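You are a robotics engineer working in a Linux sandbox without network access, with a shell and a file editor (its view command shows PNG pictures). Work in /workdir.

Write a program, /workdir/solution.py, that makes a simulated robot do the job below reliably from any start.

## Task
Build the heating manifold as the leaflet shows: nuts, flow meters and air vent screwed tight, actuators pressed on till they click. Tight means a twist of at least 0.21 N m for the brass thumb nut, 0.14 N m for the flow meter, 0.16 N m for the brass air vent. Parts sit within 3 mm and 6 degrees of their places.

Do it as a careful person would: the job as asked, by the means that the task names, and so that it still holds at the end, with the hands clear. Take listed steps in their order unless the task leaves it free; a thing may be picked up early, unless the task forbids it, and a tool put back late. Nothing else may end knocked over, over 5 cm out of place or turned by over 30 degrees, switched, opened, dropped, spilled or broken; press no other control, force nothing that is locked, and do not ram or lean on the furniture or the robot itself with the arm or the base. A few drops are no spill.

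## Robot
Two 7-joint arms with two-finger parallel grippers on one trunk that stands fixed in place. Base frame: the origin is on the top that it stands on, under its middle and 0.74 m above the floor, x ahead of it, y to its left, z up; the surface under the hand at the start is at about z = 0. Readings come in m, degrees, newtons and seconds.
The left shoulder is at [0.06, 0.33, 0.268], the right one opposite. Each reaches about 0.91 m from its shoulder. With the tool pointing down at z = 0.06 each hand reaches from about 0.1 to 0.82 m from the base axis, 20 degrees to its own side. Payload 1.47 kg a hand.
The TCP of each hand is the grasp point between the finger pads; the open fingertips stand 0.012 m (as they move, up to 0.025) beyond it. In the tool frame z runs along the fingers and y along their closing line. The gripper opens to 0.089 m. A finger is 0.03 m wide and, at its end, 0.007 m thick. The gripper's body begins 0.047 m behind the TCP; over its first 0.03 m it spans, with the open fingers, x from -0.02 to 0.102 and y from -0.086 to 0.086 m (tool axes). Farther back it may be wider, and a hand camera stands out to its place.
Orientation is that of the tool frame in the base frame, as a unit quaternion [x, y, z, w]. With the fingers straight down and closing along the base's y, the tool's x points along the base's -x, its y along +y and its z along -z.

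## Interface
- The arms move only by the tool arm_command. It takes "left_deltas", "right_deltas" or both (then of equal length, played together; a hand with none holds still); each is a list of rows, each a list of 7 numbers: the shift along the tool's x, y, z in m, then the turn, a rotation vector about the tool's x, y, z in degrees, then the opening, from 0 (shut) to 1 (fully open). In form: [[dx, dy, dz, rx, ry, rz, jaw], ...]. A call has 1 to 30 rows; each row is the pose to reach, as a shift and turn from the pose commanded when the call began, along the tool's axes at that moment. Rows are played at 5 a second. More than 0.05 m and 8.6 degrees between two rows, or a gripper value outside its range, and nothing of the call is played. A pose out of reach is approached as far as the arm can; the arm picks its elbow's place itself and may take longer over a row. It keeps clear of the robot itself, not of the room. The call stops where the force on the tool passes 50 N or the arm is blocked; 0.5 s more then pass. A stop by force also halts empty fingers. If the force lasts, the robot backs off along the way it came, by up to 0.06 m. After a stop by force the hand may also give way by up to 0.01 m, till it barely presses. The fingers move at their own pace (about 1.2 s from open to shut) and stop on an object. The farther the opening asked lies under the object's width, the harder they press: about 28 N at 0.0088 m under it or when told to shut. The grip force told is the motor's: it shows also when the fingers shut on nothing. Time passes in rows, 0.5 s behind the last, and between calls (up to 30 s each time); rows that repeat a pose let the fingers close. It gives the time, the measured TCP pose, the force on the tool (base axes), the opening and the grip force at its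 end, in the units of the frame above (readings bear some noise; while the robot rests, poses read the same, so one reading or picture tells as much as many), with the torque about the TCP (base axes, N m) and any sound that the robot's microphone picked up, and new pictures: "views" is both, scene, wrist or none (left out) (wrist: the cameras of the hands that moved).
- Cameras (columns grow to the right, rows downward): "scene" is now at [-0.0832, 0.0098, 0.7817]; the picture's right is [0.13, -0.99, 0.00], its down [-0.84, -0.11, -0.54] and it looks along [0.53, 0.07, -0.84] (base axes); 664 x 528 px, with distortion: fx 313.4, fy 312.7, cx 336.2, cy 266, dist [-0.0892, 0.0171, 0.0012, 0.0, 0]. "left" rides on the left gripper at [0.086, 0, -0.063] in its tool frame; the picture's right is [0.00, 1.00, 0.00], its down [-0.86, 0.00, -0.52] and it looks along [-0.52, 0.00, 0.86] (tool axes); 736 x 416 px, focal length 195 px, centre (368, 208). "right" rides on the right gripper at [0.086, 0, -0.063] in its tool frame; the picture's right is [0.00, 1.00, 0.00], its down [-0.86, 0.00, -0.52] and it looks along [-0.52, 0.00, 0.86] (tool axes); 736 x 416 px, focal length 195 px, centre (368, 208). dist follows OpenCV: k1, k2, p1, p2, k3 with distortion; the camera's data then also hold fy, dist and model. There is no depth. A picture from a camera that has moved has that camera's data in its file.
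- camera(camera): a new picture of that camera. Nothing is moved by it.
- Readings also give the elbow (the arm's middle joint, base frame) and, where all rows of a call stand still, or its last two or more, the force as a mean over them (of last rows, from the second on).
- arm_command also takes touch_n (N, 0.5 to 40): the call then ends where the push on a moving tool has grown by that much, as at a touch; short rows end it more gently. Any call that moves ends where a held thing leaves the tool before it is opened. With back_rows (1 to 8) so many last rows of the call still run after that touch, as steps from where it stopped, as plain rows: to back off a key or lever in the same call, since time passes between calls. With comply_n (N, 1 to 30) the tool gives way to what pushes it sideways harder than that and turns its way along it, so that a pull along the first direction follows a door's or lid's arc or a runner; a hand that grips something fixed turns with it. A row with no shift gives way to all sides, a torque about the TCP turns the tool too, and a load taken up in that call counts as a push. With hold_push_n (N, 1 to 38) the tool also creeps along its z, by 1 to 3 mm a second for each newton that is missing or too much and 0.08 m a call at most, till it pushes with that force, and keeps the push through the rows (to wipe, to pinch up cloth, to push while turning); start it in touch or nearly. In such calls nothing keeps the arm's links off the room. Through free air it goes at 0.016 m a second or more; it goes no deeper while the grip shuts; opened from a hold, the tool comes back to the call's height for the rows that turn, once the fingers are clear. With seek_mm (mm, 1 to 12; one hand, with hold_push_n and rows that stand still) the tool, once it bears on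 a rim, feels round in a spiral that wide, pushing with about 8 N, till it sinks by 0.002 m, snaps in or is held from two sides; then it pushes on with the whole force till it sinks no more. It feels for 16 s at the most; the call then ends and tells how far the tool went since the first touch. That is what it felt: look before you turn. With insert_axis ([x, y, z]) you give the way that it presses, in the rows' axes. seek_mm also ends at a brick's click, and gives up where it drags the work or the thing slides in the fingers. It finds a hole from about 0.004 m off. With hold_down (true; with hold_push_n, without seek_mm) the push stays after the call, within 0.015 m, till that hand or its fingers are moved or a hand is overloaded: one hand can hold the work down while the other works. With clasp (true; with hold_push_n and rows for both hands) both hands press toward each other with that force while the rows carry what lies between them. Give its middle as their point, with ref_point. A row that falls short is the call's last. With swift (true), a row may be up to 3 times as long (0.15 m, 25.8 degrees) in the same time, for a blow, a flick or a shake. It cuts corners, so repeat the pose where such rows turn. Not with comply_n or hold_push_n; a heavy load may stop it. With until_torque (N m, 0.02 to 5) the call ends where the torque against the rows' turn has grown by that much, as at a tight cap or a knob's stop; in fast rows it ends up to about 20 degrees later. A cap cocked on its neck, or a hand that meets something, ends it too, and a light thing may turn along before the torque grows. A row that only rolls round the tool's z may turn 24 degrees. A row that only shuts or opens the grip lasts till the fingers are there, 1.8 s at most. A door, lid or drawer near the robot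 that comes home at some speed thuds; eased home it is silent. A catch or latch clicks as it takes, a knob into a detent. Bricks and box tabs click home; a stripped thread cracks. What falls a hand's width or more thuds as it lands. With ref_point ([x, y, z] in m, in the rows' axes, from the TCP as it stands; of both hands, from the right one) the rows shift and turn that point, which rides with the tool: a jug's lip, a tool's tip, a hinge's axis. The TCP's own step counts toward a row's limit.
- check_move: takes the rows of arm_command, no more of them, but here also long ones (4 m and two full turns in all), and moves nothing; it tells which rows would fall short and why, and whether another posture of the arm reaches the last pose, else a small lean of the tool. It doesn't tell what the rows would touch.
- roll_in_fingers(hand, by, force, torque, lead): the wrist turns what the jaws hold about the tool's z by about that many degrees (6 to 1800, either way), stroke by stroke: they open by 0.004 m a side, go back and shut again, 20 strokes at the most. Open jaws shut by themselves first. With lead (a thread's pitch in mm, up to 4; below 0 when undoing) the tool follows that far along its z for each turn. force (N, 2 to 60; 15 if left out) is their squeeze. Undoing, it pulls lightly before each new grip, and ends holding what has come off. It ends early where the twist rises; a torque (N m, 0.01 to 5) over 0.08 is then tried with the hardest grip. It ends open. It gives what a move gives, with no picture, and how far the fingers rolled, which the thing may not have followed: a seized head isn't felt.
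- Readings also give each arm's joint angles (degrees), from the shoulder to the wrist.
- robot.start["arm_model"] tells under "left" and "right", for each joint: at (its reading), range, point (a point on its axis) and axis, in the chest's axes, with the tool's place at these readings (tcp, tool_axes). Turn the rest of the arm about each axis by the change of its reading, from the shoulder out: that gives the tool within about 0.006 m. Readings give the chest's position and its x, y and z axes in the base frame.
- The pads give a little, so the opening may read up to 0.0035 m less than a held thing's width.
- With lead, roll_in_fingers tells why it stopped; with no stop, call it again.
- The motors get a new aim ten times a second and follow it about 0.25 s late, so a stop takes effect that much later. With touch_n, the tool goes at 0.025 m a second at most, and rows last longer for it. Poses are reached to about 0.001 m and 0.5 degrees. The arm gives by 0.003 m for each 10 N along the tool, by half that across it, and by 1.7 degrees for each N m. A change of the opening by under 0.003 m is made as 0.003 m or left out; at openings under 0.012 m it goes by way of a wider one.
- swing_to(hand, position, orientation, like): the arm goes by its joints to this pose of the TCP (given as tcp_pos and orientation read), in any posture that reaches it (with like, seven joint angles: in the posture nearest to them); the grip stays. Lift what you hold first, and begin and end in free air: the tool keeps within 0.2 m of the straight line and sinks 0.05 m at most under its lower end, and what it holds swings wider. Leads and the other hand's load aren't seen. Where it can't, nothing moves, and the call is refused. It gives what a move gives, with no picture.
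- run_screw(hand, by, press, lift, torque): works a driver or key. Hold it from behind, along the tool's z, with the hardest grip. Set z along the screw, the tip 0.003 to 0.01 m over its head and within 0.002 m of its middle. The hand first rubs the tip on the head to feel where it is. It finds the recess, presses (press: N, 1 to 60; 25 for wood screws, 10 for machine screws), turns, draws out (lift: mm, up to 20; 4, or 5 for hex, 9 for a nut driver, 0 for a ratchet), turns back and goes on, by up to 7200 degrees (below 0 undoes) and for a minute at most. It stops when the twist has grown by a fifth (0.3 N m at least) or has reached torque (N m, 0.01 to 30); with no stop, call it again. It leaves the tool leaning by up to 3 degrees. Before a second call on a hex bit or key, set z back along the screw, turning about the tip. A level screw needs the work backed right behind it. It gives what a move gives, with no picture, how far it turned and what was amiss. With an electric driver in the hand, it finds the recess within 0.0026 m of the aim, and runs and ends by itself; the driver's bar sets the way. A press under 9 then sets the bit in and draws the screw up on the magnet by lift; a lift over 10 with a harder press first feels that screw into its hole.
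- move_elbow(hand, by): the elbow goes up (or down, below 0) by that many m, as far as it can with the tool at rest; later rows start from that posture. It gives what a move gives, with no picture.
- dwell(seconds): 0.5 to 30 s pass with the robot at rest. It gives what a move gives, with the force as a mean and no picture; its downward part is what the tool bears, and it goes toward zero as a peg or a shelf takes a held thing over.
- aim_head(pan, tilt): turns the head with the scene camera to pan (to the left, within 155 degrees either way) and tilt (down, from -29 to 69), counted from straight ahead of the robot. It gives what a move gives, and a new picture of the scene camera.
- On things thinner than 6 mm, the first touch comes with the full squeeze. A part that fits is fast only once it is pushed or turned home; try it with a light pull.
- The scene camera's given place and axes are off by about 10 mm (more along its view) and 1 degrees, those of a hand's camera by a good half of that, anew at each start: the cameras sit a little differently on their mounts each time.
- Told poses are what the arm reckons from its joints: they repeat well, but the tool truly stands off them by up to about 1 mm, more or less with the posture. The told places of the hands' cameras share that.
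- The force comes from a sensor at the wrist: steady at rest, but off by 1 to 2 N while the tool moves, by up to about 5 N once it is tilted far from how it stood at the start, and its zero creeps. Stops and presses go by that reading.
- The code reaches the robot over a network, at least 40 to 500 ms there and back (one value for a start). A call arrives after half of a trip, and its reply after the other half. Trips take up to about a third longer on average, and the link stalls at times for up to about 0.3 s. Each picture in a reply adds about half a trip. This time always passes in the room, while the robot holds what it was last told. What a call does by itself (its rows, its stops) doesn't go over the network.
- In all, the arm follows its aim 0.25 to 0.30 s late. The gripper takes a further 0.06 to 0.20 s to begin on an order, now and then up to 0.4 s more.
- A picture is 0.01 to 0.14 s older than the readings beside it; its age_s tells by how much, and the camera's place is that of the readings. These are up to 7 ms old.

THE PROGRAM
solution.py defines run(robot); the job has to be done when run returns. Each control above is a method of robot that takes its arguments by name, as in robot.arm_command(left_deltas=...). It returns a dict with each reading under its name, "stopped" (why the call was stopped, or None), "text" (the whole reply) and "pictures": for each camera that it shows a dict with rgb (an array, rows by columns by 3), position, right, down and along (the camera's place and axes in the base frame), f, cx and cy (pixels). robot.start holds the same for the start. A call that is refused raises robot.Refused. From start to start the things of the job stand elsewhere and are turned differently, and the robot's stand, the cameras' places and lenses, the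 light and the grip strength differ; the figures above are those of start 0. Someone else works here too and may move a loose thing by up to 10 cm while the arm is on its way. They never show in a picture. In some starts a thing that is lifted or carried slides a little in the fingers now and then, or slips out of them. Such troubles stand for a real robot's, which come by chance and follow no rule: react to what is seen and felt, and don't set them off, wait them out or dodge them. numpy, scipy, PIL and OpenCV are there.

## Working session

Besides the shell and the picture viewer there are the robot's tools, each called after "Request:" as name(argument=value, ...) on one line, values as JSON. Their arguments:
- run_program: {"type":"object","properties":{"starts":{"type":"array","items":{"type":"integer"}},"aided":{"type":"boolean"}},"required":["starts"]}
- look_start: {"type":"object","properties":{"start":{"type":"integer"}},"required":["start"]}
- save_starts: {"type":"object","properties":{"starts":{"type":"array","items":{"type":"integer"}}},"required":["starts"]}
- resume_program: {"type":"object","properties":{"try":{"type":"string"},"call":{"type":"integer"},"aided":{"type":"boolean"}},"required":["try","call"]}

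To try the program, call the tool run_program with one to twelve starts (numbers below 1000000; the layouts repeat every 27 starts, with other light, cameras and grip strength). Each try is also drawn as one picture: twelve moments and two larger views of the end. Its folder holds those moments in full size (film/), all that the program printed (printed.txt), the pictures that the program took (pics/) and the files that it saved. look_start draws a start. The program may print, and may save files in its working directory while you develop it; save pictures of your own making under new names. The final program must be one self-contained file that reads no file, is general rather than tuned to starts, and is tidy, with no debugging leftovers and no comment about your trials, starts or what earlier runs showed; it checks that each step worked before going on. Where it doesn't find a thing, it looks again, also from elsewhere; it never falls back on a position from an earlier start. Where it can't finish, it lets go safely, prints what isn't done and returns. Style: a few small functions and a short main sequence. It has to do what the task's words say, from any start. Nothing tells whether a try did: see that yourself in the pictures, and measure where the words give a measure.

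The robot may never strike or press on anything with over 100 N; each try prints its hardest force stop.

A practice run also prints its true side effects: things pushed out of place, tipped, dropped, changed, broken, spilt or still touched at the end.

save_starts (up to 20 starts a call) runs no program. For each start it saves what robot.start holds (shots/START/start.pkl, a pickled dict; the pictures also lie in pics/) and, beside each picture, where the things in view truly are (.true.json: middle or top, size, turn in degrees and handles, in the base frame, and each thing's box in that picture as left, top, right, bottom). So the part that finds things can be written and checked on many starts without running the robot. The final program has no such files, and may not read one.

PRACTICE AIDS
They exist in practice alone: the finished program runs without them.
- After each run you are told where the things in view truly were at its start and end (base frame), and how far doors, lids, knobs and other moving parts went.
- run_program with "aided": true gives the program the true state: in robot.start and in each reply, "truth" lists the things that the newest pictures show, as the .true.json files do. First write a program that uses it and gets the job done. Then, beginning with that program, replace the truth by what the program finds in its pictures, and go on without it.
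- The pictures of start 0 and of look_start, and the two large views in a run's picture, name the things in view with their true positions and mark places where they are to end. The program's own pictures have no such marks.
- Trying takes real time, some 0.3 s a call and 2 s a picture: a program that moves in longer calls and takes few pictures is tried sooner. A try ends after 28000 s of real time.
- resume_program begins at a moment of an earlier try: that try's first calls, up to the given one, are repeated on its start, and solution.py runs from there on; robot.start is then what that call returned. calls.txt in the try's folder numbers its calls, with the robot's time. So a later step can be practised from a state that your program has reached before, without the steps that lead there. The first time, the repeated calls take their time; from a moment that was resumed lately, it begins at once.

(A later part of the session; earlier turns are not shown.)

```bash
cd /workdir; cat dev/p3_arm.py dev/p4_plan.py
```

```text
# ---------------------------------------------------------------- arms

MARGINS = np.array([8, 8, 8, 4, 8, 8, 8])


# Points of the hand and wrist, each with the distance that the robot keeps it from its post, its columns and its shoulders.
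KEEP_OFF = np.array([[0, 45, -23, 80, 109, 0], [0, -45, -23, 80, 109, 0], [89, 0, -70, 56, 85, 0],
                     [0, 0, -130, 94, 121, 190], [0, 0, -180, 94, 121, 196], [0, 0, -250, 75, 100, 175]]) * MM


def clear_of_robot(tool):
    x, y, z = tool(KEEP_OFF[:, :3]).T
    aside = np.hypot(x - 0.06, np.abs(y) - 0.33)
    return (np.c_[np.hypot(x, y), aside, np.hypot(aside, np.maximum(0.268 - z, 0))] > KEEP_OFF[:, 3:]).all()


class Kinematics:
    def __init__(self, start, side):
        model, chest = start["arm_model"][side], np.array(start["chest position"])
        self.zero, self.limits = np.array(model["at"]), np.array(model["range"])
        self.points, self.axes = np.array(model["point"]) + chest, unit(np.array(model["axis"]))
        self.tool = Pose(model["tcp"] + chest, Rotation.from_matrix(np.array(model["tool_axes"]).T).as_matrix())

    def forward(self, joints):
        """The tool's pose, and a point and the axis of each joint."""
        R, t, points, axes = np.eye(3), np.zeros(3), [], []
        for point, axis, by in zip(self.points, self.axes, np.radians(joints - self.zero)):
            points.append(R @ point + t)
            axes.append(R @ axis)
            M = cv2.Rodrigues(axis * by)[0]
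            t, R = t + R @ (point - M @ point), R @ M
        return Pose(t, R) @ self.tool, np.array(points), np.array(axes)

    def solve(self, pose, joints):
        """Joint angles near the given ones, elbow up, that reach the pose; None if there are none."""
        for k in range(40):
            tool, points, axes = self.forward(joints)
            error = np.r_[pose.p - tool.p, 0.2 * rotvec(pose.R @ tool.R.T)]
            if k > 8 and np.linalg.norm(error) < 2e-4:
                return joints
            J = np.vstack([np.cross(axes, tool.p - points).T, 0.2 * axes.T])
            inverse = J.T @ np.linalg.inv(J @ J.T + 1e-4 * np.eye(6))
            upright = -0.5 * np.radians(joints[2]) * np.eye(7)[2] * (k < 8)
            step = inverse @ (error - J @ upright) + upright
            step *= min(1.0, 0.5 / (np.abs(step).max() + 1e-9))
            joints = np.clip(joints + np.degrees(step), self.limits[:, 0] + MARGINS, self.limits[:, 1] - MARGINS)
        return None

    def wrist(self, pose):
        """About where the wrist's middle stands from the shoulder: behind the tool and a little to the robot's side."""
        behind = pose.p - 0.246 * pose.axis - self.points[0]
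        across = np.array([-behind[1], behind[0], 0])
        return behind - 0.076 * unit(np.cross(pose.axis, across))

    def within_reach(self, pose):
        wrist = self.wrist(pose)
        return 0.16 < np.linalg.norm(wrist) < 0.63 and wrist[:2] @ (pose.p - self.points[0])[:2] > 0

    def postures(self, pose):
        """The plain, elbow-up postures that reach the pose."""
        wrist = pose.p - 0.25 * pose.axis - self.points[0]
        swivel = np.degrees(np.arctan2(wrist[1], wrist[0])) * np.sign(self.axes[0, 2])
        found = []
        for roll in (-110.0, 0.0, 110.0):
            joints = self.solve(pose, np.array([swivel, 0, 0, 110, 0, 75, roll]))
            if joints is not None and all(np.abs(joints - other).max() > 20 for other in found):
                found.append(joints)
        return [q for q in found if abs(q[2]) < 45 and abs(q[4]) < 125 and q[5] > 5]


class Arm:
    def __init__(self, robot, side):
        self.robot, self.side, self.sign = robot, side, 1 if side == "left" else -1
        self.kinematics = Kinematics(robot.start, side)
        self.mount, self.opening = Pose(), FULL_OPEN
        self.held, self.held_width, self.fits = None, 0.0, False
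        self.snaps, self.failed = 0, []
        self.home = Pose([0.16, 0.55 * self.sign, 0.3], pointing_down(180))
        self.call("dwell", seconds=0.5)
        self.aim = self.pose
        self.trouble_at = self.pose.p

    def call(self, control, **arguments):
        try:
            self.reply = getattr(self.robot, control)(**arguments)
        except self.robot.Refused as refusal:
            raise Trouble(f"{control} was refused: {refusal}")
        value = lambda name: np.array(self.reply[f"{self.side}_{name}"], float)
        self.pose = Pose(value("tcp_pos"), Rotation.from_quat(value("orientation")).as_matrix())
        self.joints, self.force, self.width = value("joint angles"), value("ft_force"), float(value("grip_width"))
        self.snaps += any(sound in self.reply.get("heard", "") for sound in ("snap", "click"))
        return self.reply["stopped"]

    def look(self):
        return Picture(self.robot.camera(camera=self.side)["pictures"][self.side], self.width, self.mount)

    def play(self, poses, **options):
        """Plays the poses as rows; returns why it stopped early, or None."""
        while poses:
            batch, poses = poses[:30], poses[30:]
            steps = [self.aim.step_to(pose) for pose in batch]
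            rows = [[*s[:3].tolist(), *np.degrees(s[3:]).tolist(), self.opening / FULL_OPEN] for s in steps]
            stopped = self.call("arm_command", **{f"{self.side}_deltas": rows}, **options)
            off = batch[-1].step_to(self.pose)
            if stopped or "hold_push_n" in options or np.linalg.norm(off[:3]) > 5 * MM or np.linalg.norm(off[3:]) > 0.06:
                self.aim = self.pose
                return stopped or (None if "hold_push_n" in options else "it fell short")
            self.aim = batch[-1].nudged(0.3 * off)
        return None

    def line(self, goal, step=0.04, start=None):
        start = start or self.aim
        turn = rotvec(start.R.T @ goal.R)
        count = int(max(np.linalg.norm(goal.p - start.p) / step, np.degrees(np.linalg.norm(turn)) / 8)) + 1
        return [Pose(start.p + (goal.p - start.p) * k / count, start.R @ cv2.Rodrigues(turn * k / count)[0])
                for k in range(1, count + 1)]

    def follow(self, path):
        if why := self.play(path + path[-1:]):
            self.check_grip()
            self.failed.append(path[-1])
            raise Trouble(f"the {self.side} arm was held up: {why}")

    def move(self, goal, step=0.03):
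        self.follow(self.line(goal, step))

    def feel(self, goal, force, step=0.004):
        """Goes slowly towards the goal till something pushes back; returns how far short of it that was."""
        self.play(self.line(goal, step) + [goal], touch_n=force)
        self.check_grip()
        return np.linalg.norm(goal.p - self.pose.p)

    def check_grip(self):
        if self.held and self.width < self.held_width - 5 * MM:
            kind, self.held = self.held.kind, None
            raise Trouble(f"the {kind} slipped out")

    def grip(self, opening):
        self.opening = float(np.clip(opening, 0, FULL_OPEN))
        self.play([self.aim])

    def let_go(self, spare=0.012, rise=0.06):
        """Opens the fingers by so much and draws back along them."""
        self.held = None
        self.grip(self.width + spare)
        self.move(self.aim.back(rise), 0.02)

    def take_stock(self):
        """After something went wrong: where the hand stands, and whether it still holds its part."""
        self.call("dwell", seconds=1.0)
        self.aim = self.pose
        if self.width < self.held_width - 5 * MM:
            self.held = None

    def effort(self, pose):
        """A rough cost of working at this pose: far over on the other side, turned a long way, or where it failed before."""
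        failures = sum(np.linalg.norm(pose.p - old.p) < 0.03 and (pose.R * old.R).sum() > 2.85 for old in self.failed)
        return 100 * max(0.0, 0.05 - self.sign * pose.p[1]) + 4 * np.linalg.norm(rotvec(self.aim.R.T @ pose.R)) + 60 * failures

    def reaches(self, pose, back=0.0):
        """Whether the arm can come to the pose from so far behind it."""
        if not (clear_of_robot(pose) and clear_of_robot(pose.back(back))):
            return False
        return any(self.kinematics.solve(pose.back(back), joints) is not None for joints in self.kinematics.postures(pose))

    def turn_path(self, first, last, joints):
        """A straight way on which the wrist turns the way round that its joints allow; None if the arm has to swing."""
        begin = self.kinematics.solve(first, self.joints)
        if begin is None or abs(self.joints[2] - joints[2]) > 45:
            return None
        count, path = int(max(np.abs(joints - begin).max() / 30, 1)), [first]
        for k in range(1, count + 1):
            R = self.kinematics.forward(begin + (joints - begin) * k / count)[0].R if k < count else last.R
            path += self.line(Pose(first.p + (last.p - first.p) * k / count, R), start=path[-1])
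        return path[1:]

    def route(self, goal):
        """The corners of the way to the goal; a long way or a wide turn is made where the arm is neither cramped nor stretched."""
        if np.linalg.norm(self.aim.p - goal.p) < 0.15 and np.linalg.norm(rotvec(self.aim.R.T @ goal.R)) < 0.6:
            return [self.aim, self.aim, goal, goal]
        roomy = lambda pose: Pose([max(pose.p[0], 0.3), self.sign * max(self.sign * pose.p[1], -0.15), pose.p[2]], pose.R)
        return [self.aim, roomy(self.aim), roomy(goal), goal]

    def travel(self, goal, height=0.0):
        """Rises to the height, crosses over, and comes down."""
        up, first, last, over = (pose.shifted(Z * max(0, height - pose.p[2])) for pose in self.route(goal))
        found = self.kinematics.postures(goal)
        if not found:
            raise Trouble(f"out of the {self.side} arm's reach")
        joints = min(found, key=lambda q: np.abs(q - self.joints).max())
        last, joints = next((pose, q) for pose in (last, over, goal) if (q := self.kinematics.solve(pose, joints)) is not None)
        legs = lambda *stops: [pose for a, b in zip(stops, stops[1:]) if np.linalg.norm(a.p - b.p) > MM for pose in self.line(b, start=a)]
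        path = self.turn_path(first, last, joints)
        if path:
            return self.follow(legs(self.aim, up, first) + path + legs(last, over, goal))
        self.play(legs(self.aim, up, first))
        why = self.call("swing_to", hand=self.side, position=last.p.tolist(), like=joints.tolist(),
                        orientation=Rotation.from_matrix(last.R).as_quat().tolist())
        self.aim = self.pose if why else last
        self.follow(self.line(last) + legs(last, over, goal))


# ---------------------------------------------------------------- grasps

# Where round parts can be held: the height on their axis, their width there, how far the fingertips should pass that
# place and how far at least, and the least and greatest slant of the tool (0 is from the part's top, 90 from its side).
# A part is mounted from the first of its holds.
HOLDS = {
    "nut": [(9.7, 28, 5, -0.5, 0, 180)],
    "collar": [(6.5, 30.6, 4.5, -2.5, 0, 180)],
    "meter": [(21, 19, 4, 2, 0, 25), (0, 25, 9, 4, 60, 120), (7, 25, 9, 2, 25, 180), (32, 19, 7, 3, 50, 110)],
    "vent": [(39, 30, 8, 4, 0, 25), (12, 30, 12, 5, 60, 120), (28, 30, 12, 3, 25, 180), (44, 30, 12, 3, 50, 130)],
    "actuator": [(38, 42, 9, 4, 0, 25), (10, 42, 14, 5, 60, 120), (22, 42, 14, 3, 25, 180), (38, 42, 14, 3, 50, 130)],
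    "red thermometer": [(26, 36, 6, -1, 0, 180), (6, 7, 7, 5, 150, 180)],
}
HOLDS["blue thermometer"] = HOLDS["red thermometer"]
DOWN = pointing_down(0)


class Grasp:
    """The tool's pose in a part's frame. `fits` says that the part can be mounted from it, `cost` how awkward it is."""

    def __init__(self, point, R, width, bite, least, fits, cost):
        self.pose = Pose(np.array(point) * MM - R[:, 2] * (fingertip(width * MM) - bite * MM), R)
        self.width, self.leeway, self.fits, self.cost = width * MM, (bite - least) * MM, fits, cost
        self.sideways = R[2, 2] > -0.6

    def shallower(self, by):
        other = copy.copy(self)
        other.pose, other.leeway, other.cost = self.pose.back(by), self.leeway - by, self.cost + 4 * by / MM
        other.fits = self.fits and other.leeway > 2 * MM
        return other


def grasps(kind, up, fitting=False):
    """The ways to hold a part, or only those that it can be mounted from; `up` is given in the part's frame."""
    found = round_grasps(kind, up, fitting) if kind in ROUND else beam_grasps(kind)
    return [grasp for grasp in found if grasp.fits or not fitting]


def round_grasps(kind, up, fitting):
    lean, facing = round(angle(up, Z)), np.degrees(np.arctan2(up[1], up[0]))
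    slants = {0, 12, 24} if fitting else {0, 180} | {lean + more for more in (-42, -33, -24, -12, 0, 12, 24, 33, 42)}
    flat = SHAPES[kind].corners[:, 2].max() < 35 * MM
    steepest = 54 if "thermometer" in kind else 25 if fitting or lean < 8 or not flat else -1
    for rank, (height, width, bite, least, low, high) in enumerate(HOLDS[kind]):
        for slant, roll, flip in itertools.product(slants, range(0, 360, 15), (0, 180)):
            R = spin(Z, facing + roll) @ spin(Y, slant) @ DOWN @ spin(Z, flip)
            if low <= slant <= high and not (flip and slant in (0, 180)) and (R[:, 2] @ up < -0.69 or fitting):
                for aside in (0, -9, 9) if flat else (0,):
                    fits = slant <= steepest and not rank and not aside
                    cost = 1.3 * slant if fits else 25 * rank + flip / 9 + abs(aside) + 0.3 * abs(slant - 90 * (not flat))
                    yield Grasp(Z * height + R[:, 0] * aside, R, width, bite, least, fits, cost)


def beam_grasps(kind):
    if kind == "strap":
        holds = [(x, 5, roll, 0, 20, 5.5, -1) for x in range(-54, 55, 18) for roll in (0, 180)]
        holds += [(x, 5, roll, 0, 10, 7, 3) for x in (-30, 30) for roll in (-90, 90)]
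    else:
        holds = [(x, 0, 0, 0, 32, 10, -4) for x in range(-45, 46, 15)]
        holds += [(0, 25, 0, turn, 16 if kind == "red bar" else 25, 4.5, 1.5) for turn in (0, 90)]
        holds += [(x, -3.5, roll, 0, 69, 10, 5) for x in (0, -25, 25) for roll in (-90, 90)]
    for (x, z, roll, turn, width, bite, least), slant, flip in itertools.product(holds, (0, -15, 15, -28, 28, -40, 40), (0, 180)):
        R = spin(X, roll) @ spin(Z, turn) @ spin(Y, slant) @ DOWN @ spin(Z, flip)
        yield Grasp([x, 0, z], R, width, bite, least, roll == 0 and abs(slant) < 30, 0.7 * abs(x) + abs(slant) + 60 * (z > 20))


def hand_for(tool, width, spare):
    return Thing("hand", tool, hand_shape(round(width, 3), round(min(width + spare, FULL_OPEN), 3)))


def gap_between(mover, points):
    """How near the points come to the moving thing, up to 20 mm."""
    points = points[np.linalg.norm(points - mover.middle, axis=1) < mover.shape.reach + 20 * MM]
    return mover.distance(points).min(initial=20 * MM)


class Bench:
    """What is known of the bench: the fixed things, the base, and the parts, loose or mounted (by their seats)."""

    def __init__(self, base):
        self.origin, self.base, self.loose, self.mounted = base, Thing("base", base), [], {}
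        self.robot = Thing("robot", Pose())
        self.fixed = [self.robot, Thing("fixtures", base), Thing("leaflet", base @ Pose([0.127, 0, -0.006], spin(Y, 30)))]
        self.low, self.high = np.array([-0.02, base.p[1] - 0.555]), base.p[:2] + [0.27, 0.555]

    def on_plate(self, points, margin=0.0):
        return (np.abs(self.base.pose.local(points)[..., :2]) < np.array([0.085, 0.15]) + margin).all(-1)

    def ground(self, points, margin=0.0):
        x, y, _ = np.moveaxis(self.origin.local(points), -1, 0)
        return np.where(self.on_plate(points, margin), PLATE_TOP, MAT_TOP * ((x > -0.2 - margin) & (np.abs(y) < 0.43 + margin)))

    @property
    def assembly(self):
        return [self.base, *self.mounted.values()]

    def place_of(self, seat, above=0.0):
        """The pose of a part on this seat, or so many mm above it."""
        support = next(thing for thing in self.assembly if thing.kind == seat.support)
        return support.pose @ Pose(np.array([seat.x, seat.y, seat.z + above]) * MM, spin(Z, seat.turn))

    def others(self, *but):
        return [thing for thing in self.fixed + self.assembly + self.loose if thing not in but]

    def obstacles(self, near, reach, *but):
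        points = np.vstack([thing.corners for thing in self.others(*but)])
        return points[np.linalg.norm((points - near)[:, :2], axis=1) < reach]

    def headroom(self, thing):
        corners = thing.corners
        return (corners[:, 2] - self.ground(corners, 3 * MM)).min()

    def missing(self, arms=()):
        known = self.loose + self.assembly + [arm.held for arm in arms if arm.held]
        counts = {kind: count - sum(thing.kind == kind for thing in known) for kind, count in PARTS.items()}
        return {kind: count for kind, count in counts.items() if count > 0}


def cheapest(options, *surcharges):
    """Yields the (cost, ...) options, cheapest first. Each surcharge is worked out only when needed; None rules an option out."""
    queue = [(option[0], k, 0) for k, option in enumerate(options)]
    heapq.heapify(queue)
    while queue:
        cost, k, stage = heapq.heappop(queue)
        if stage == len(surcharges):
            yield (cost, *options[k][1:])
        elif (extra := surcharges[stage](*options[k][1:])) is not None:
            heapq.heappush(queue, (cost + extra, k, stage + 1))


def crowding(gap):
    """The cost of passing this near to something; None where it would be pushed hard."""
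    return None if gap < -1.5 * MM else 2.2 * max(0.0, 6 - gap / MM) ** 2


def plan_pick(bench, thing, arms):
    """The best (cost, arm, grasp, spare opening) to take a loose thing with, or None."""
    points, options = bench.obstacles(thing.middle, 0.25, thing), []
    for full, spare in itertools.product(grasps(thing.kind, thing.pose.R[2]), (0.016, 0.009)):
        tool = thing.pose @ full.pose
        tilt, half = angle(tool.axis, -Z), full.width / 2
        if tilt < 46:
            tips = tool([[x * MM, y, fingertip(full.width)] for x in range(-15, 16, 5) for y in np.outer((-1, 1), (half, half + spare / 2 + 7 * MM)).flat])
            grasp = full.shallower(max(0.0, (bench.ground(tips, 3 * MM) + 1.8 * MM - tips[:, 2]).max() / -tool.axis[2]))
            tool = thing.pose @ grasp.pose
            for arm in arms if grasp.leeway >= 0 and clear_of_robot(tool) else ():
                if arm.kinematics.within_reach(tool):
                    options.append((grasp.cost + tilt + arm.effort(tool) + 70 * (not grasp.fits) + 12 * (spare < 0.01), arm, grasp, spare))

    def awkwardness(arm, grasp, spare):
        hand = hand_for(thing.pose @ grasp.pose, grasp.width, spare)
        return crowding(gap_between(hand, points)) if bench.headroom(hand) > MM else None

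    def detour(arm, grasp, _):
        if arm.reaches(thing.pose @ grasp.pose, 0.07):
            return 60 * (grasp.sideways and not grasp.fits and not next(taking_grasps(thing.kind, grasp.pose, grasp.width), None))

    return next(cheapest(options, awkwardness, detour), None)


def plan_approach(bench, arm, place, tool, width, turns, *but):
    """Of the given turns of a part about its axis at this place, the pose that suits the hand best; `tool` is in the part's frame."""
    points, options = bench.obstacles(place.p, 0.25, *but), []
    for turn in turns:
        goal = place @ Pose(R=spin(Z, turn))
        options.append((arm.effort(goal @ tool), goal))

    def awkwardness(goal):
        hand = hand_for(goal @ tool, width, 0.010)
        cost = crowding(gap_between(hand, points))
        return cost if cost is not None and bench.headroom(hand) > MM and arm.reaches(hand.pose, 0.05) else None

    for _, goal in cheapest(options, awkwardness):
        return goal
    raise Trouble(f"there is no room for the {arm.side} hand")


def plan_laying_down(bench, arm):
    """A pose for the held part on the mat, in the open and near the middle."""
    points, options = bench.obstacles(bench.origin.p, 1), []
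    spots = bench.origin([[x, y, 0.03] for x in np.arange(-0.165, 0.07, 0.025) for y in np.arange(-0.375, 0.38, 0.025)])
    room = np.array([np.linalg.norm((points - spot)[:, :2], axis=1).min() for spot in spots])
    costs = 1500 * np.maximum(0, 0.075 - room) + 40 * np.abs(spots[:, 1]) + 1000 * bench.on_plate(spots)
    for k, heading in itertools.product(np.argsort(costs)[:25], range(0, 360, 45)):
        thing = arm.held.at(Pose(R=pointing_down(heading)) @ arm.held.pose)
        thing = at_rest(thing.moved(shift=spots[k] - thing.middle), bench.ground)
        options.append((costs[k] + arm.effort(thing.pose @ arm.held.pose.inv()), thing))

    def awkwardness(thing):
        hand = hand_for(thing.pose @ arm.held.pose.inv(), arm.width, 0.012)
        cost = crowding(min(gap_between(hand, points), gap_between(thing, points) - 4 * MM))
        return cost if cost is not None and arm.reaches(hand.pose, 0.05) else None

    for _, thing in cheapest(options, awkwardness):
        return thing
    raise Trouble(f"there is no room to lay the {arm.held.kind} down")


def taking_grasps(kind, giving, width):
    """The grasps, best first, from which a part can be mounted and that leave room for the hand that gives it."""
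    points = hand_for(giving, width, 0.012).corners
    options = [(grasp.cost + 20 * abs(grasp.pose.R[:, 1] @ giving.R[:, 1]), grasp) for grasp in grasps(kind, -giving.axis, True)]
    options = sorted(options, key=lambda option: option[0])[:120]
    room = lambda grasp: crowding(gap_between(hand_for(grasp.pose, grasp.width, 0.014), points) + 1.5 * MM)
    return (grasp for cost, grasp in cheapest(options, room) if cost < 90)


def plan_handover(bench, giver, taker):
    """The taker's grasp, and the part's pose in the air where both hands can meet."""
    part, giving = giver.held, hand_for(giver.held.pose.inv(), giver.width, 0.012)
    for grasp in itertools.islice(taking_grasps(part.kind, giving.pose, giver.width), 6):
        between = unit(grasp.pose.axis - giving.pose.axis)
        below = grasp.pose.axis + giving.pose.axis
        below = unit(below if np.linalg.norm(below) > 0.3 else np.cross(between, giving.pose.R[:, 1]))
        axes = np.array([np.cross(between, below), between, below])
        for roll, x in itertools.product((0, -15, 15, -30, 30, 180), (0.27, 0.33, 0.40)):
            R = spin(Y, roll) @ np.diag([-giver.sign, giver.sign, -1.0]) @ axes
            pose = Pose([x, 0, 0.12] - R @ (grasp.pose.p + giving.pose.p) / 2, R)
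            movers = [part.at(pose), giving.at(pose @ giving.pose), hand_for(pose @ grasp.pose, grasp.width, 0.014)]
            pose = pose.shifted(Z * max(lift_needed(bench, mover) for mover in movers))
            if giver.reaches(pose @ giving.pose, 0.05) and taker.reaches(pose @ grasp.pose, 0.07):
                return grasp, pose
    raise Trouble(f"the {part.kind} cannot be passed to the other hand")


def lift_needed(bench, mover, *but):
    """How far the thing has to rise to stand well clear over everything beneath it."""
    corners = mover.corners
    points = bench.obstacles(mover.middle, mover.shape.reach + 0.02, bench.robot, *but)
    cells = lambda p: (np.floor(p[:, :2] / 0.015) @ [1000, 1]).astype(int) + 100000
    tops = np.full(200000, PLATE_TOP)
    for offset in (dx + dy for dx in (-1000, 0, 1000) for dy in (-1, 0, 1)):
        np.maximum.at(tops, cells(points) + offset, points[:, 2])
    return max(0.0, (tops[cells(corners)] + 0.02 - corners[:, 2]).max())


def plan_views(bench, arm, thing, tool):
    """Two tool poses to look at the thing from: one to a side of the way to the grasp, one on it."""
    upright = turn_onto(tool.axis, -Z) @ tool.R

    def first_reached(offsets):
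        for R, (x, y) in itertools.product((upright, tool.R), offsets):
            view = Pose(thing.middle + R @ [x, y, -0.1], R)
            view = view.shifted(Z * lift_needed(bench, hand_for(view, FULL_OPEN, 0)))
            if arm.reaches(view):
                return [view]
        return []

    aside = first_reached([(-0.1, 0), (-0.05, 0.08), (-0.05, -0.08), (0.05, 0), (0, 0.05), (0, -0.05)])
    return aside + (first_reached([(0, 0)]) or [tool.back(0.07)])
```

```bash
cd /workdir; cat dev/p5_work.py dev/p6_job.py
```

```text
# ---------------------------------------------------------------- looking and handling

def note(*words):
    pass


def eye_at(x, y, z, heading, lean):
    """The tool pose that puts the camera at this place."""
    R = pointing_down(heading, lean)
    return Pose(np.array([x, y, z]) - R @ CAMERA.p, R)


class Cell:
    """Both arms at the bench."""

    def __init__(self, robot):
        self.arms = [Arm(robot, "left"), Arm(robot, "right")]
        self.bench, self.busy, self.dropped = None, self.arms[0], False

    def other(self, arm):
        return self.arms[arm is self.arms[0]]

    def go(self, arm, goal):
        """Takes the hand to the goal, over everything on the way."""
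        sweep = [hand_for(Pose(R=pose.R), arm.width, 0).corners for pose in (arm.aim, goal)]
        sweep = np.vstack(sweep + [Pose(R=pose.R)(arm.held.corners) for pose in (arm.aim, goal) if arm.held])
        low = sweep[sweep[:, 2] < sweep[:, 2].min() + 0.08]
        points = self.bench.obstacles(goal.p, 2, self.bench.robot)
        way = (goal.p - arm.aim.p)[:2]
        offsets = (points - arm.aim.p)[:, :2]
        aside = np.linalg.norm(offsets - np.clip(offsets @ way / (way @ way + 1e-9), 0, 1)[:, None] * way, axis=1)
        top = points[aside < np.linalg.norm(low[:, :2], axis=1).max() + 0.02, 2].max(initial=PLATE_TOP)
        near = np.linalg.norm(way) < 0.02 and np.linalg.norm(rotvec(arm.aim.R.T @ goal.R)) < 0.3
        arm.travel(goal, 0.0 if near else top + 0.025 - low[:, 2].min())

    def park(self, arm):
        if np.linalg.norm(arm.aim.p - arm.home.p) > 0.02:
            arm.travel(arm.home, arm.home.p[2])

    def use(self, arm):
        self.park(self.other(arm))
        self.busy = arm
        return arm

    # ------------------------------------------------------------ looking

    def calibrate(self):
        """Each hand camera looks at the base from four sides; returns these pictures."""
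        taken, bases, centre = [], [], np.array([0.4, 0.02])
        for arm in self.arms:
            pictures, arm.mount = [], Pose()
            for x, y, z, heading, lean in ((-0.12, 0, 0.3, 0, 0), (-0.02, 0.08, 0.21, -90, 12), (0.04, 0, 0.26, -180, 18), (-0.02, -0.08, 0.2, -270, 18)):
                self.use(arm).travel(eye_at(centre[0] + x, centre[1] + arm.sign * y, z, heading * arm.sign, lean))
                pictures.append(arm.look())
                centre = rough_base(pictures[0]).pose.p[:2]
            arm.mount, base, miss = calibrate(pictures)
            note(arm.side, "base", base.p / MM, np.degrees(rotvec(base.R)[2]), "miss", miss, arm.mount.p / MM)
            if miss > 0.8:
                raise Trouble("the base was not seen clearly")
            for picture in pictures:
                picture.camera = picture.told @ arm.mount
            taken += pictures
            bases.append(base)
        self.bench = Bench(bases[0].nudged(bases[0].step_to(bases[1]) / 2))
        return taken

    def survey(self, pictures=(), shift=0.0):
        """Looks over the whole bench for the loose parts."""
        pictures = list(pictures)
        for arm in (self.busy, self.other(self.busy)):
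            for x, y, heading in ((0.17, 0.09, 0), (0.27, 0.27, -90), (0.17, 0.5, -45), (0.33, 0.44, -90), (0.5, 0.45, -90), (0.47, 0.25, -90)):
                view = eye_at(x + shift, arm.sign * y + shift, 0.27, heading * arm.sign, 12)
                if arm.reaches(view):
                    self.use(arm).travel(view, 0.22)
                    pictures.append(arm.look())
        self.bench.loose = []
        self.search(pictures, self.bench.low, self.bench.high)
        note("found", *(seen(thing) for thing in self.bench.loose), self.bench.missing(self.arms))

    def search(self, pictures, low, high):
        """Looks in the pictures for the parts whose places are not known."""
        bench = self.bench
        for bars, cell in ((True, 6 * MM), (False, 3 * MM)):
            while wanted := {kind: count for kind, count in bench.missing(self.arms).items() if ("bar" in kind) == bars}:
                survey = Survey(pictures, bench.others(), np.maximum(low, bench.low), np.minimum(high, bench.high), cell)
                found = find(wanted, survey, pictures, bench.others(), bench.ground, self.dropped)
                bench.loose += found
                if not found:
                    break

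    def look_at(self, arm, thing, tool):
        """Two close pictures of a thing, on the way to this pose of the tool."""
        arm.opening, pictures = FULL_OPEN, []
        for view in plan_views(self.bench, arm, thing, tool):
            self.go(arm, view)
            pictures.append(arm.look())
        return pictures

    def refresh(self, pictures, centre, reach):
        """Brings the loose parts around the centre up to date; someone may have moved them."""
        bench = self.bench
        for old in sorted(bench.loose, key=lambda thing: thing.distance(centre)):
            others, distance = bench.others(old), old.distance(centre)
            clear = distance < 0.1 and all(picture.shows(old.corners, others).mean() > 0.7 for picture in pictures)
            if distance <= 0 or clear and (distance < 0.06 or merit(old, pictures, others) < 0):
                new = polished(old, pictures, others, bench.ground)
                bench.loose.remove(old)
                if merit(new, pictures, others) > 0:
                    bench.loose.append(new)
                else:
                    note("gone", seen(old), likeness(new, pictures, others))
        self.search(pictures, centre[:2] - reach, centre[:2] + reach)

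    def track(self, pictures, near, *others):
        """Finds where the assembly stands now, as its plate is loose on the mat."""
        bench = self.bench
        things = [thing for thing in bench.assembly if thing.distance(near) < 0.06 or thing.kind == "base"]
        others = [*others, *bench.others(*things)]
        motion = align(things, pictures, others, Pose(near), (0.004, 0.004, 1e-5, 1e-5, 1e-5, 0.015), (6, 4, 3, 2, 2), 0.07)
        for thing in bench.assembly:
            thing.pose = motion @ thing.pose
        note("track", (motion(near) - near)[:2] / MM, np.degrees(rotvec(motion.R)[2]), "base", bench.base.pose.p[:2] / MM,
             *(likeness(thing, pictures, bench.others(thing)) for thing in things[:3]))

    # ------------------------------------------------------------ handling

    def pick(self, kinds):
        """Takes the loose part of these kinds that is the easiest to take; returns the arm that holds it."""
        bench = self.bench
        for _ in range(4):
            plans = [(plan, thing) for thing in bench.loose if thing.kind in kinds and (plan := plan_pick(bench, thing, self.arms))]
            if not plans:
                break
            (_, arm, grasp, _), thing = min(plans, key=lambda item: item[0][0] - 1000 * bench.on_plate(item[1].middle))
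            self.refresh(self.look_at(self.use(arm), thing, thing.pose @ grasp.pose), thing.middle, 0.15 + thing.shape.reach)
            for same in bench.loose:
                if same.kind == thing.kind and np.linalg.norm(same.middle - thing.middle) < 0.025 and (plan := plan_pick(bench, same, [arm])):
                    self.take(same, *plan[1:])
                    return arm
        raise Trouble(f"no {' or '.join(kinds)} was found that can be taken")

    def take(self, thing, arm, grasp, spare):
        tool = thing.pose @ grasp.pose
        note("take", seen(thing), arm.side, "tool", angle(tool.axis, -Z), "cost", grasp.cost, "spare", spare)
        arm.opening = min(grasp.width + spare, FULL_OPEN)
        self.go(arm, tool.back(0.055))
        self.close_on(arm, thing, grasp)
        self.bench.loose.remove(thing)
        arm.move(arm.aim.shifted(Z * 0.01), 0.005)
        arm.move(arm.aim.shifted(Z * 0.02).back(0.04), 0.02)
        self.check_hold(arm, arm.look())

    def close_on(self, arm, thing, grasp):
        tool = thing.pose @ grasp.pose
        short = arm.feel(tool, 7)
        if short < max(grasp.bite - MM, 2 * MM):
            arm.grip(grasp.width - 0.011)
            if abs(arm.width - grasp.width + 0.5 * MM) < 3 * MM:
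                arm.held = thing.at(grasp.pose.back(tool.axis @ (tool.p - arm.pose.p)).inv())
                arm.held_width, arm.fits = arm.width, grasp.fits
                return
        arm.failed.append(tool)
        raise Trouble(f"the fingers did not close on the {thing.kind} ({short:.4f} m short, {arm.width:.4f} m open)")

    def check_hold(self, arm, picture):
        """Makes sure that the part still sits in the fingers as it was taken."""
        arm.check_grip()
        thing = arm.held.at(picture.tool @ arm.held.pose)
        note("hold", seen(thing), likeness(thing, [picture]), arm.width / MM)
        record("hold", thing, arm)

    def hand_over(self, giver):
        """Passes the part to the other hand, so that it is held in a way from which it can be mounted."""
        taker = self.other(giver)
        grasp, pose = plan_handover(self.bench, giver, taker)
        self.go(giver, pose @ giver.held.pose.inv())
        taker.opening = min(grasp.width + 0.016, FULL_OPEN)
        taker.travel((pose @ grasp.pose).back(0.07), taker.aim.p[2])
        taker.move((pose @ grasp.pose).back(0.04))
        pictures, hands = [giver.look(), taker.look()], [hand_for(arm.pose, arm.width, 0) for arm in self.arms]
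        expected = giver.held.at(giver.pose @ giver.held.pose)
        record("pass", expected, giver)
        swing = min(0.06, 0.002 / expected.shape.reach)
        thing = settle(expected, pictures, hands, (0.002, 0.0005, 0.002, 0.005, swing, 0.005), giver.pose.R)
        thing = fit(thing, pictures, hands, (0.002, 0.001, 0.002, 0.005, swing, 0.005), (3, 2, 2), giver.pose.R)
        note("pass", seen(expected), "->", seen(thing), likeness(thing, pictures, hands))
        taker.move((thing.pose @ grasp.pose).back(0.04))
        self.close_on(taker, thing, grasp)
        note("forces", taker.force)
        giver.let_go(0.016)
        self.use(taker)
        self.check_hold(taker, taker.look())
        return taker

    def fetch(self, kinds):
        """Gets a part of these kinds into a hand, ready to be mounted; returns that arm."""
        arm = next((arm for arm in self.arms if arm.held), None) or self.pick(kinds)
        checkpoint(self, "p")
        arm = arm if arm.fits else self.hand_over(arm)
        checkpoint(self, "h")
        return arm

    def lay_down(self, arm):
        thing = plan_laying_down(self.bench, self.use(arm))
        tool = thing.pose @ arm.held.pose.inv()
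        self.go(arm, tool.shifted(Z * 0.025))
        arm.feel(tool.shifted(Z * -0.006), 4)
        self.bench.loose.append(thing)
        arm.let_go()
        note("laid down", seen(thing))

    def recover(self):
        """Brings the hands into the clear, lays down what they hold, and looks for what has gone astray."""
        for arm in sorted(self.arms, key=lambda arm: bool(arm.held)):
            arm.take_stock()
            if arm.held:
                arm.move(arm.aim.shifted(Z * 0.055), 0.01)
                self.lay_down(arm)
            elif np.linalg.norm(arm.aim.p - arm.home.p) > 0.02:
                arm.let_go(rise=0.04)
        if self.bench.missing(self.arms):
            self.dropped = True
            arm = self.use(self.busy)
            spot = Thing("nut", Pose([*arm.trouble_at[:2], 0.02]))
            self.refresh(self.look_at(arm, spot, Pose(R=arm.aim.R)), spot.middle, 0.2)


# ---------------------------------------------------------------- the job

def slide_on(cell, arm, seat):
    """Brings the held part over its seat and feels it down past the rim."""
    bench, joint, tool = cell.bench, JOINTS[seat.kind], arm.held.pose.inv()
    turns = range(0, 360, 15) if seat.kind in ROUND else (0, 180) if seat.kind == "strap" else (0,)
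    grip = bench.place_of(seat, joint.rest).inv() @ plan_approach(bench, arm, bench.place_of(seat, joint.rest), tool, arm.width, turns) @ tool
    over = lambda height, offset=0.0: (bench.place_of(seat, height) @ grip).shifted(offset * MM)
    height = lambda: (arm.pose.p - over(0).p)[2] / MM
    cell.go(arm, over(joint.rim + 14))
    picture = arm.look()
    cell.check_hold(arm, picture)
    cell.track([picture], bench.place_of(seat).p, arm.held.at(picture.tool @ arm.held.pose))

    def poke(offset, force):
        up = min(height() + 4, joint.rim + 6)
        arm.follow(arm.line(arm.aim.shifted(Z * max(0, up - height()) * MM)) + [over(up, offset)])
        arm.feel(over(joint.rest - 6, offset), force, 0.003)
        note("poke", offset[:2], height(), (arm.pose.p - over(0).p)[:2] / MM, arm.force)
        return height()

    drop = joint.rim - joint.rest
    limit = poke(5 * unit(over(0).R[:, 1] * [1, 1, 0]), 3) - 0.55 * drop if drop < 9 else joint.rest + 6
    for offset in [0 * X] + [1.5 * spin(Z, heading) @ X for heading in (0, 180, 90, 270)]:
        if poke(offset, 8) < limit:
            return
    poke(0 * X, 4)
    arm.play([arm.aim] * 10, hold_push_n=8, seek_mm=5, insert_axis=(-arm.aim.R[2]).tolist())
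    note("sought", height(), (arm.pose.p - over(0).p)[:2] / MM, tail(arm))
    if height() > limit:
        raise Trouble(f"the {seat.kind} did not slide onto its seat")


def tail(arm):
    return arm.reply["text"].split("head pan")[1][20:130]


def place(cell, seats):
    """Puts a part on one of the seats; returns that seat."""
    arm = cell.fetch(sorted({seat.kind for seat in seats}))
    seat = next(seat for seat in seats if seat.kind == arm.held.kind)
    slide_on(cell, arm, seat)
    cell.bench.mounted[seat] = Thing(seat.kind, cell.bench.place_of(seat, JOINTS[seat.kind].rest))
    arm.let_go(0.010)
    checkpoint(cell, "s")
    return seat


def confirm(cell, arm, seat):
    """Looks whether the part sits on its seat; if not, it counts as loose again."""
    bench = cell.bench
    part = bench.mounted[seat]
    pictures = cell.look_at(arm, part, arm.aim)
    del bench.mounted[seat]
    cell.track(pictures, part.middle, part)
    others = bench.others()
    expected = part.at(bench.place_of(seat, JOINTS[seat.kind].rest))
    record("confirm", expected, arm)
    leeway = (0.001, 0.004, 1e-5, 1e-5, 1e-5, 0.003) if "bar" in seat.kind else (0.0005, 0.0005, 0.0005, 1e-5, 1e-5, 0.1 * (seat.kind == "strap") + 1e-5)
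    seated = fit(expected, pictures, others, leeway)
    best = polished(seated, pictures, others, bench.ground)
    off = expected.pose.step_to(seated.pose)
    note("confirm", seen(seated), off[:3] / MM, np.degrees(off[5]), likeness(seated, pictures, others), merit(seated, pictures, others) * 100,
         "best", (best.middle - seated.middle) / MM, angle(best.pose.axis, Z), merit(best, pictures, others) * 100)
    if merit(seated, pictures, others) < 0 or np.linalg.norm(off[:2]) > 2.2 * MM or abs(off[5]) > np.radians(4.5):
        bench.loose += [best] * int(merit(best, pictures, others) > 0)
        raise Trouble(f"the {seat.kind} does not sit on its seat")
    bench.mounted[seat] = seated if "bar" in seat.kind else expected


def reach_over(cell, arm, part, tool, width):
    """Brings the hand over a mounted part, turned so that it has room; returns the tool's pose at the part."""
    goal = plan_approach(cell.bench, arm, part.pose, tool, width, range(0, 360, 15), part) @ tool
    cell.go(arm, goal.back(0.05))
    return goal


def tighten(cell, arm, seat):
    """Screws the part down till it holds well over the twist that counts as tight, twice in a row."""
    part, joint = cell.bench.mounted[seat], JOINTS[seat.kind]
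    grasp = min(grasps(seat.kind, Z, True), key=lambda grasp: grasp.cost)
    arm.opening = grasp.width + 0.012
    if arm.feel(reach_over(cell, arm, part, grasp.pose, grasp.width), 7) > 2 * MM:
        raise Trouble(f"the fingers did not get round the {seat.kind}")
    travel, rolled, holds = 360 * joint.rest / joint.pitch, 0.0, 0
    while holds < 2 and rolled < 2 * travel:
        why = arm.call("roll_in_fingers", hand=arm.side, by=min(travel, 1800), force=20, torque=1.6 * joint.tight, lead=joint.pitch)
        arm.aim, arm.opening = arm.pose, arm.width
        note("roll", arm.pose.p / MM, tail(arm))
        rolled += arm.reply["fingers rolled"]
        holds = holds + 1 if why and "torque" in why else 0
        if why and not holds:
            break
    arm.let_go(0.004)
    if holds < 2:
        raise Trouble(f"the {seat.kind} did not get tight")


def click_on(cell, arm, seat):
    """Presses on the part's top with the shut fingers, harder and harder, till it clicks."""
    part, before = cell.bench.mounted[seat], arm.snaps
    arm.opening = 0.014
    tool = Pose(Z * (part.shape.corners[:, 2].max() + fingertip(arm.opening)), DOWN)
    arm.feel(reach_over(cell, arm, part, tool, arm.opening).back(-0.008), 5)
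    for force in (18, 26, 32, 38):
        if arm.snaps == before:
            arm.play([arm.aim] * 6, hold_push_n=force)
            note("press", force, arm.pose.p / MM, arm.force, tail(arm))
    arm.move(arm.aim.back(0.04), 0.01)
    if arm.snaps == before:
        raise Trouble(f"the {seat.kind} did not click")


def secure(cell, seat):
    """Checks the part on its seat and makes it fast."""
    arm = cell.busy
    confirm(cell, arm, seat)
    if JOINTS[seat.kind].pitch:
        tighten(cell, arm, seat)
    elif seat.kind == "actuator":
        click_on(cell, arm, seat)
    if JOINTS[seat.kind].rest:
        cell.bench.mounted[seat].pose = cell.bench.place_of(seat)


def build(cell, done):
    """Goes through the leaflet's steps in their order, adding each finished seat to `done`."""
    for step in LEAFLET:
        troubles, shaken = 0, False
        while todo := [seat for seat in step if seat not in done]:
            try:
                if shaken:
                    cell.recover()
                    if not any(thing.kind == seat.kind for seat in todo for thing in cell.bench.loose) and not cell.bench.mounted.keys() & todo:
                        cell.survey(shift=0.02 * (troubles % 3 - 1))
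                shaken = False
                checkpoint(cell, len(done))
                seat = next((seat for seat in todo if seat in cell.bench.mounted), None) or place(cell, todo)
                secure(cell, seat)
                done.append(seat)
            except Trouble as trouble:
                note("TROUBLE", trouble)
                cell.busy.trouble_at = cell.busy.pose.p
                troubles, shaken = troubles + 1, True
                if troubles > PATIENCE:
                    raise


PATIENCE = 3


def run(robot):
    cell, done = Cell(robot), []
    try:
        if not restore(cell, done):
            cell.survey(cell.calibrate())
        build(cell, done)
    except Trouble as trouble:
        print(f"Stopped: {trouble}.")
        print("Not done:", ", ".join(seat.kind for step in LEAFLET for seat in step if seat not in done))
        return
    for arm in cell.arms:
        cell.park(arm)
```

```bash
cd /workdir; cat dev/harness.py dev/build.py dev/ev.py dev/ds.py tmp/plan2.py tmp/mk.py dev/rec.py; ls runs | tr '\n' ' '
```

```text
"""development wrapper: runs the built source with call logging and notes"""
import sys,time,traceback,pickle,numpy as np
sys.path.insert(0,'/workdir/dev')
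from rec import Rec
import build
NAMES={'red bar':'red flow bar','blue bar':'blue return bar','strap':'clamp strap','collar':'red lock collar','nut':'brass thumb nut','meter':'flow meter','vent':'brass air vent','actuator':'white actuator'}
def launch(robot,entry='run',extra='',resume=None):
    src=build.source()+extra;open('src.py','w').write(src)
    g={'__name__':'sol'};exec(compile(src,'src.py','exec'),g)
    robot=Rec(robot);f=open('notes.txt','w');rf=open('records.pkl','wb')
    def fmt(w):
        if isinstance(w,(np.ndarray,tuple)):
            try: a=np.ravel(w).astype(float);return str(np.round(a,2 if np.abs(a).max()<2 else 1).tolist()).replace(' ','')
            except Exception: pass
        return '%.3g'%w if isinstance(w,float) else str(w).replace('\n',' | ')
    def note(*words): f.write('[%d %.0fs] '%(robot.n,robot.time)+' '.join(map(fmt,words))+'\n');f.flush()
    def seen(t):
        tilt=g['angle'](t.pose.axis,g['Z']);out='%s(%d,%d,%d|%d)'%(t.kind,*np.round(t.middle*1000),round(tilt))
        ts=[u for u in robot.truth if u['name']==NAMES.get(t.kind,t.kind) and np.linalg.norm(u['centre']-t.middle)<0.03]
        if ts:
            u=min(ts,key=lambda u:np.linalg.norm(u['centre']-t.middle));mid=(t.corners.min(0)+t.corners.max(0))/2 if False else t.middle
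            out+='{%.1f,%.1f,%.1f|%d}'%(*((u['centre']-mid)*1000),round(u['tilt']-tilt))
        return out
    P=lambda q:(q.p,q.R);T=lambda ts:[(t.kind,*P(t.pose)) for t in ts]
    def snapshot(cell):
        b=cell.bench
        return dict(n=robot.n,model=robot.start['arm_model'],chest=robot.start['chest position'],origin=P(b.origin),base=P(b.base.pose),loose=T(b.loose),
            mounted={tuple(s):T([t])[0] for s,t in b.mounted.items()},busy=cell.arms.index(cell.busy),dropped=cell.dropped,done=[tuple(s) for s in DONE[0]],
            arms=[dict(mount=P(a.mount),opening=a.opening,width=a.width,held=a.held and (a.held.kind,*P(a.held.pose),a.held_width,a.fits)) for a in cell.arms])
    cur=[0];DONE=[[]];CELL=[None]
    def record(label,thing,arm):
        pickle.dump(dict(snapshot(CELL[0]),label=label,thing=T([thing])[0],side=arm.side,index=robot.index),rf);rf.flush()
    def checkpoint(cell,k):
        if isinstance(k,int): cur[0]=k;note('=== step',k)
        pickle.dump(snapshot(cell),open('state_%d.pkl'%robot.n,'wb'))
    st=pickle.load(open('/workdir/runs/%s/state_%s.pkl'%resume,'rb')) if resume else None
    if st: robot.start=dict(robot.start,arm_model=st['model']);robot.start['chest position']=st['chest'];robot.n=st['n']
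    def restore(cell,done):
        DONE[0]=done;CELL[0]=cell
        if not st: return False
        load(g,cell,st);done+=[g['Seat'](*s) for s in st['done']]
        return True
    g.update(checkpoint=checkpoint,restore=restore,note=note,seen=seen,record=record,ROBOT=robot)
    try: g[entry](robot)
    except Exception:
        note('EXC',traceback.format_exc());print(traceback.format_exc()[-200:])
    note('end real %.0f cpu %.0f'%(time.time()-robot.t0,time.process_time()))
def load(g,cell,st):
    Pose,Thing=g['Pose'],g['Thing'];b=cell.bench=g['Bench'](Pose(*st['origin']));b.base.pose=Pose(*st['base'])
    b.loose=[Thing(k,Pose(p,R)) for k,p,R in st['loose']];b.mounted={g['Seat'](*s):Thing(k,Pose(p,R)) for s,(k,p,R) in st['mounted'].items()}
    for a,d in zip(cell.arms,st['arms']):
        a.mount=Pose(*d['mount']);a.opening=d['opening'];h=d['held'];a.held,a.held_width,a.fits=(Thing(h[0],Pose(h[1],h[2])),h[3],h[4]) if h else (None,0,False)
    if cell.arms: cell.busy=cell.arms[st['busy']]
    cell.dropped=st['dropped']
import glob
def source(): return ''.join(open(f).read() for f in sorted(glob.glob('/workdir/dev/p[0-9]_*.py')))
if __name__=='__main__': open('/workdir/dev/sol.py','w').write(source())
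"""offline evaluation helpers; exec'd on top of the built source"""
import sys,time,pickle,os;sys.path.insert(0,'/workdir/dev')
import build,ds,view
exec(build.source())
def seen(t): return '%s(%d,%d,%d|%d)'%(t.kind,*np.round(t.middle*1000),round(angle(t.pose.axis,Z)))
def record(*a): pass
def checkpoint(*a): pass
def setup(k,recal=False):
    d=ds.get(k);f='/workdir/tmp/cal_%d.pkl'%k
    if recal or not os.path.exists(f):
        out={}
        for side,a in(('left',0),('right',4)):
            m,b,miss=calibrate([Picture(p,FULL_OPEN,Pose()) for p in d['pics'][a:a+4]]);out[side]=(m.p,m.R,b.p,b.R,miss)
        pickle.dump(out,open(f,'wb'))
    c=pickle.load(open(f,'rb'));d['cal']=c
    d['pic']=lambda i:Picture(d['pics'][i],FULL_OPEN,Pose(*c[d['pics'][i]['side']][:2]))
    b0,b1=Pose(*c['left'][2:4]),Pose(*c['right'][2:4]);d['bench']=Bench(b0.nudged(b0.step_to(b1)/2))
    d['nsurvey']=20 if k!=5 else 20
    if d['looks']:
        d['nsurvey']=min(20,len(d['pics']))
    return d
def fake_cell(bench):
    c=Cell.__new__(Cell);c.bench=bench;c.arms=[];c.dropped=False;return c
def match(t,truth):
    us=[u for u in truth if u['kind']==t.kind]
    u=min(us,key=lambda u:np.linalg.norm(u['centre']-t.middle)) if us else None
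    if u is None or np.linalg.norm(u['centre']-t.middle)>0.03: return None
    return u
def errors(t,u):
    e=(t.middle-u['centre'])*1000;dt=angle(t.pose.axis,Z)-u['tilt'];dy=0
    if t.kind not in ROUND:
        dy=(np.degrees(np.arctan2(t.pose.R[1,0],t.pose.R[0,0]))-u['yaw']+180)%360-180
        if t.kind=='strap': dy=dy%180-90
    return e,dt,dy
def save_things(f,ts): pickle.dump([(t.kind,t.pose.p,t.pose.R) for t in ts],open(f,'wb'))
def load_things(f): return [Thing(k,Pose(p,R)) for k,p,R in pickle.load(open(f,'rb'))]
def pmap(fn,items):
    import multiprocessing as mp
    cv2.setNumThreads(1)
    with mp.get_context('fork').Pool(2) as pool:
        for r in pool.imap(fn,items): yield r
"""dataset of the gather runs"""
import sys,glob,pickle,os,numpy as np
sys.path.insert(0,'/workdir/dev')
from rec import calls
NAMES={'red flow bar':'red bar','blue return bar':'blue bar','clamp strap':'strap','red lock collar':'collar','brass thumb nut':'nut','flow meter':'meter','brass air vent':'vent','white actuator':'actuator','red thermometer':'red thermometer','blue thermometer':'blue thermometer','manifold bracket plate':'base'}
def rundir(k): return glob.glob('/workdir/runs/0[12][019]_start%d'%(108+k))[0]
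def records(d):
    f=open(d+'/records.pkl','rb');out=[]
    while True:
        try: out.append(pickle.load(f))
        except EOFError: return out
def get(k):
    cs=calls(rundir(k));pics=[];truth=[]
    for i,(n,kw,r) in enumerate(cs):
        if n=='camera': pics.append(dict(r['pictures'][kw['camera']],side=kw['camera'],index=i))
        for t in (r.get('truth') or []) if n in('camera','start') else []:
            if t['name'] in NAMES:
                truth=[u for u in truth if not(u['name']==t['name'] and np.linalg.norm(np.subtract(t['centre'],u['centre']))<0.006)]+[dict(t,kind=NAMES[t['name']],centre=np.array(t['centre']))]
    return dict(pics=pics,truth=truth,start={k:v for k,v in cs[0][2].items() if k!='pictures'},looks=records(rundir(k)))
exec(open('/workdir/dev/ev.py').read())
class Stub:
    Refused=KeyError
    def __init__(s,start): s.start=start
    def dwell(s,**k): return dict(s.start,stopped=None)
def one(k):
    d=setup(k);b=d['bench'];b.loose=load_things('tmp/found_%d.pkl'%k);arms=[Arm(Stub(d['start']),s) for s in('left','right')];out=[]
    t0=time.process_time();worst=0
    for step in LEAFLET:
        todo=list(step)
        while todo:
            t1=time.process_time()
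            plans=[(plan_pick(b,t,arms),t) for t in b.loose if t.kind in [s.kind for s in todo]];worst=max(worst,time.process_time()-t1)
            good=[p for p in plans if p[0]]
            if not good: plan,t=plans[0];out.append('  NOPLAN '+seen(t))
            else:
                plan,t=min(good,key=lambda p:p[0][0]);c,arm,g,spare=plan;tool=t.pose@g.pose
                lying=angle(t.pose.axis,Z)>60
                if c>(150 if lying else 60): out.append('  %s cost %.0f %s tilt %.0f slant %.0f fits %d side %d leeway %.1f gap %.1f'%(seen(t),c,arm.side,angle(tool.axis,-Z),angle(g.pose.axis,-Z),g.fits,g.sideways,g.leeway/MM,gap_between(hand_for(tool,g.width,spare),b.obstacles(t.middle,.25,t))/MM))
            seat=next(s for s in todo if s.kind==t.kind);todo.remove(seat);b.loose.remove(t);b.mounted[seat]=Thing(t.kind,b.place_of(seat))
    return '\n'.join(['L%d %.0fs worst %.0f'%(k,time.process_time()-t0,worst)]+out)
for r in pmap(one,[int(a) for a in sys.argv[1:]] or range(27)): print(r,flush=True)
"""mk.py [run step] [entry extra-file]: writes the dev wrapper solution.py"""
import sys
a=sys.argv[1:]
res=',resume=(%r,%r)'%(a[0],a[1]) if a and a[0]!='-' else ''
ex=',%r,open(%r).read()'%(a[2],'/workdir/'+a[3]) if len(a)>2 else ''
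open('/workdir/solution.py','w').write("import sys;sys.path.insert(0,'/workdir/dev')\nimport harness\ndef run(robot): harness.launch(robot%s%s)\n"%(ex,res))
import pickle,time,numpy as np
class Rec:
    """development proxy: logs every call"""
    def __init__(s,robot):
        s._r=robot;s.start=robot.start;s.Refused=robot.Refused;s.n=0;s.time=0;s.truth=[];s.index=-1;s.f=open('calls.pkl','wb');s._dump(('start',{},robot.start));s.t0=time.time()
    def _dump(s,x):
        pickle.dump(x,s.f);s.f.flush();s.index+=1
    def __getattr__(s,name):
        fn=getattr(s._r,name)
        def call(**kw):
            try: r=fn(**kw)
            except s.Refused as e:
                s._dump((name,kw,{'refused':str(e)}));raise
            s.n+=1;s.last=r;s.truth=([t for t in r['truth']]+[t for t in s.truth if not any(u['name']==t['name'] and np.linalg.norm(np.subtract(u['centre'],t['centre']))<0.035 for u in r['truth'])])[:60] if name=='camera' and r.get('truth') else s.truth;s.time=r.get('time',s.time);s._dump((name,kw,r));return r
        return call
def calls(path):
    f=open(path+'/calls.pkl','rb');out=[]
    while True:
        try: out.append(pickle.load(f))
        except EOFError: return out
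002_start1 004_start0 005_start0 006_start0 007_start0 008_start0 009_start15 009_start3 009_start5 009_start6 010_start0 011_start0 012_start0 013_start0 014_start0 015_start0 016_start0 017_start0 018_start0 018_start1 018_start2 018_start4 019_start108 019_start109 019_start110 019_start111 019_start112 019_start113 019_start114 019_start115 019_start116 019_start117 019_start118 019_start119 020_start120 020_start121 020_start122 020_start123 020_start124 020_start125 020_start126 020_start127 020_start128 020_start129 020_start130 020_start131 021_start132 021_start133 021_start134 022_start21 022_start4 
```

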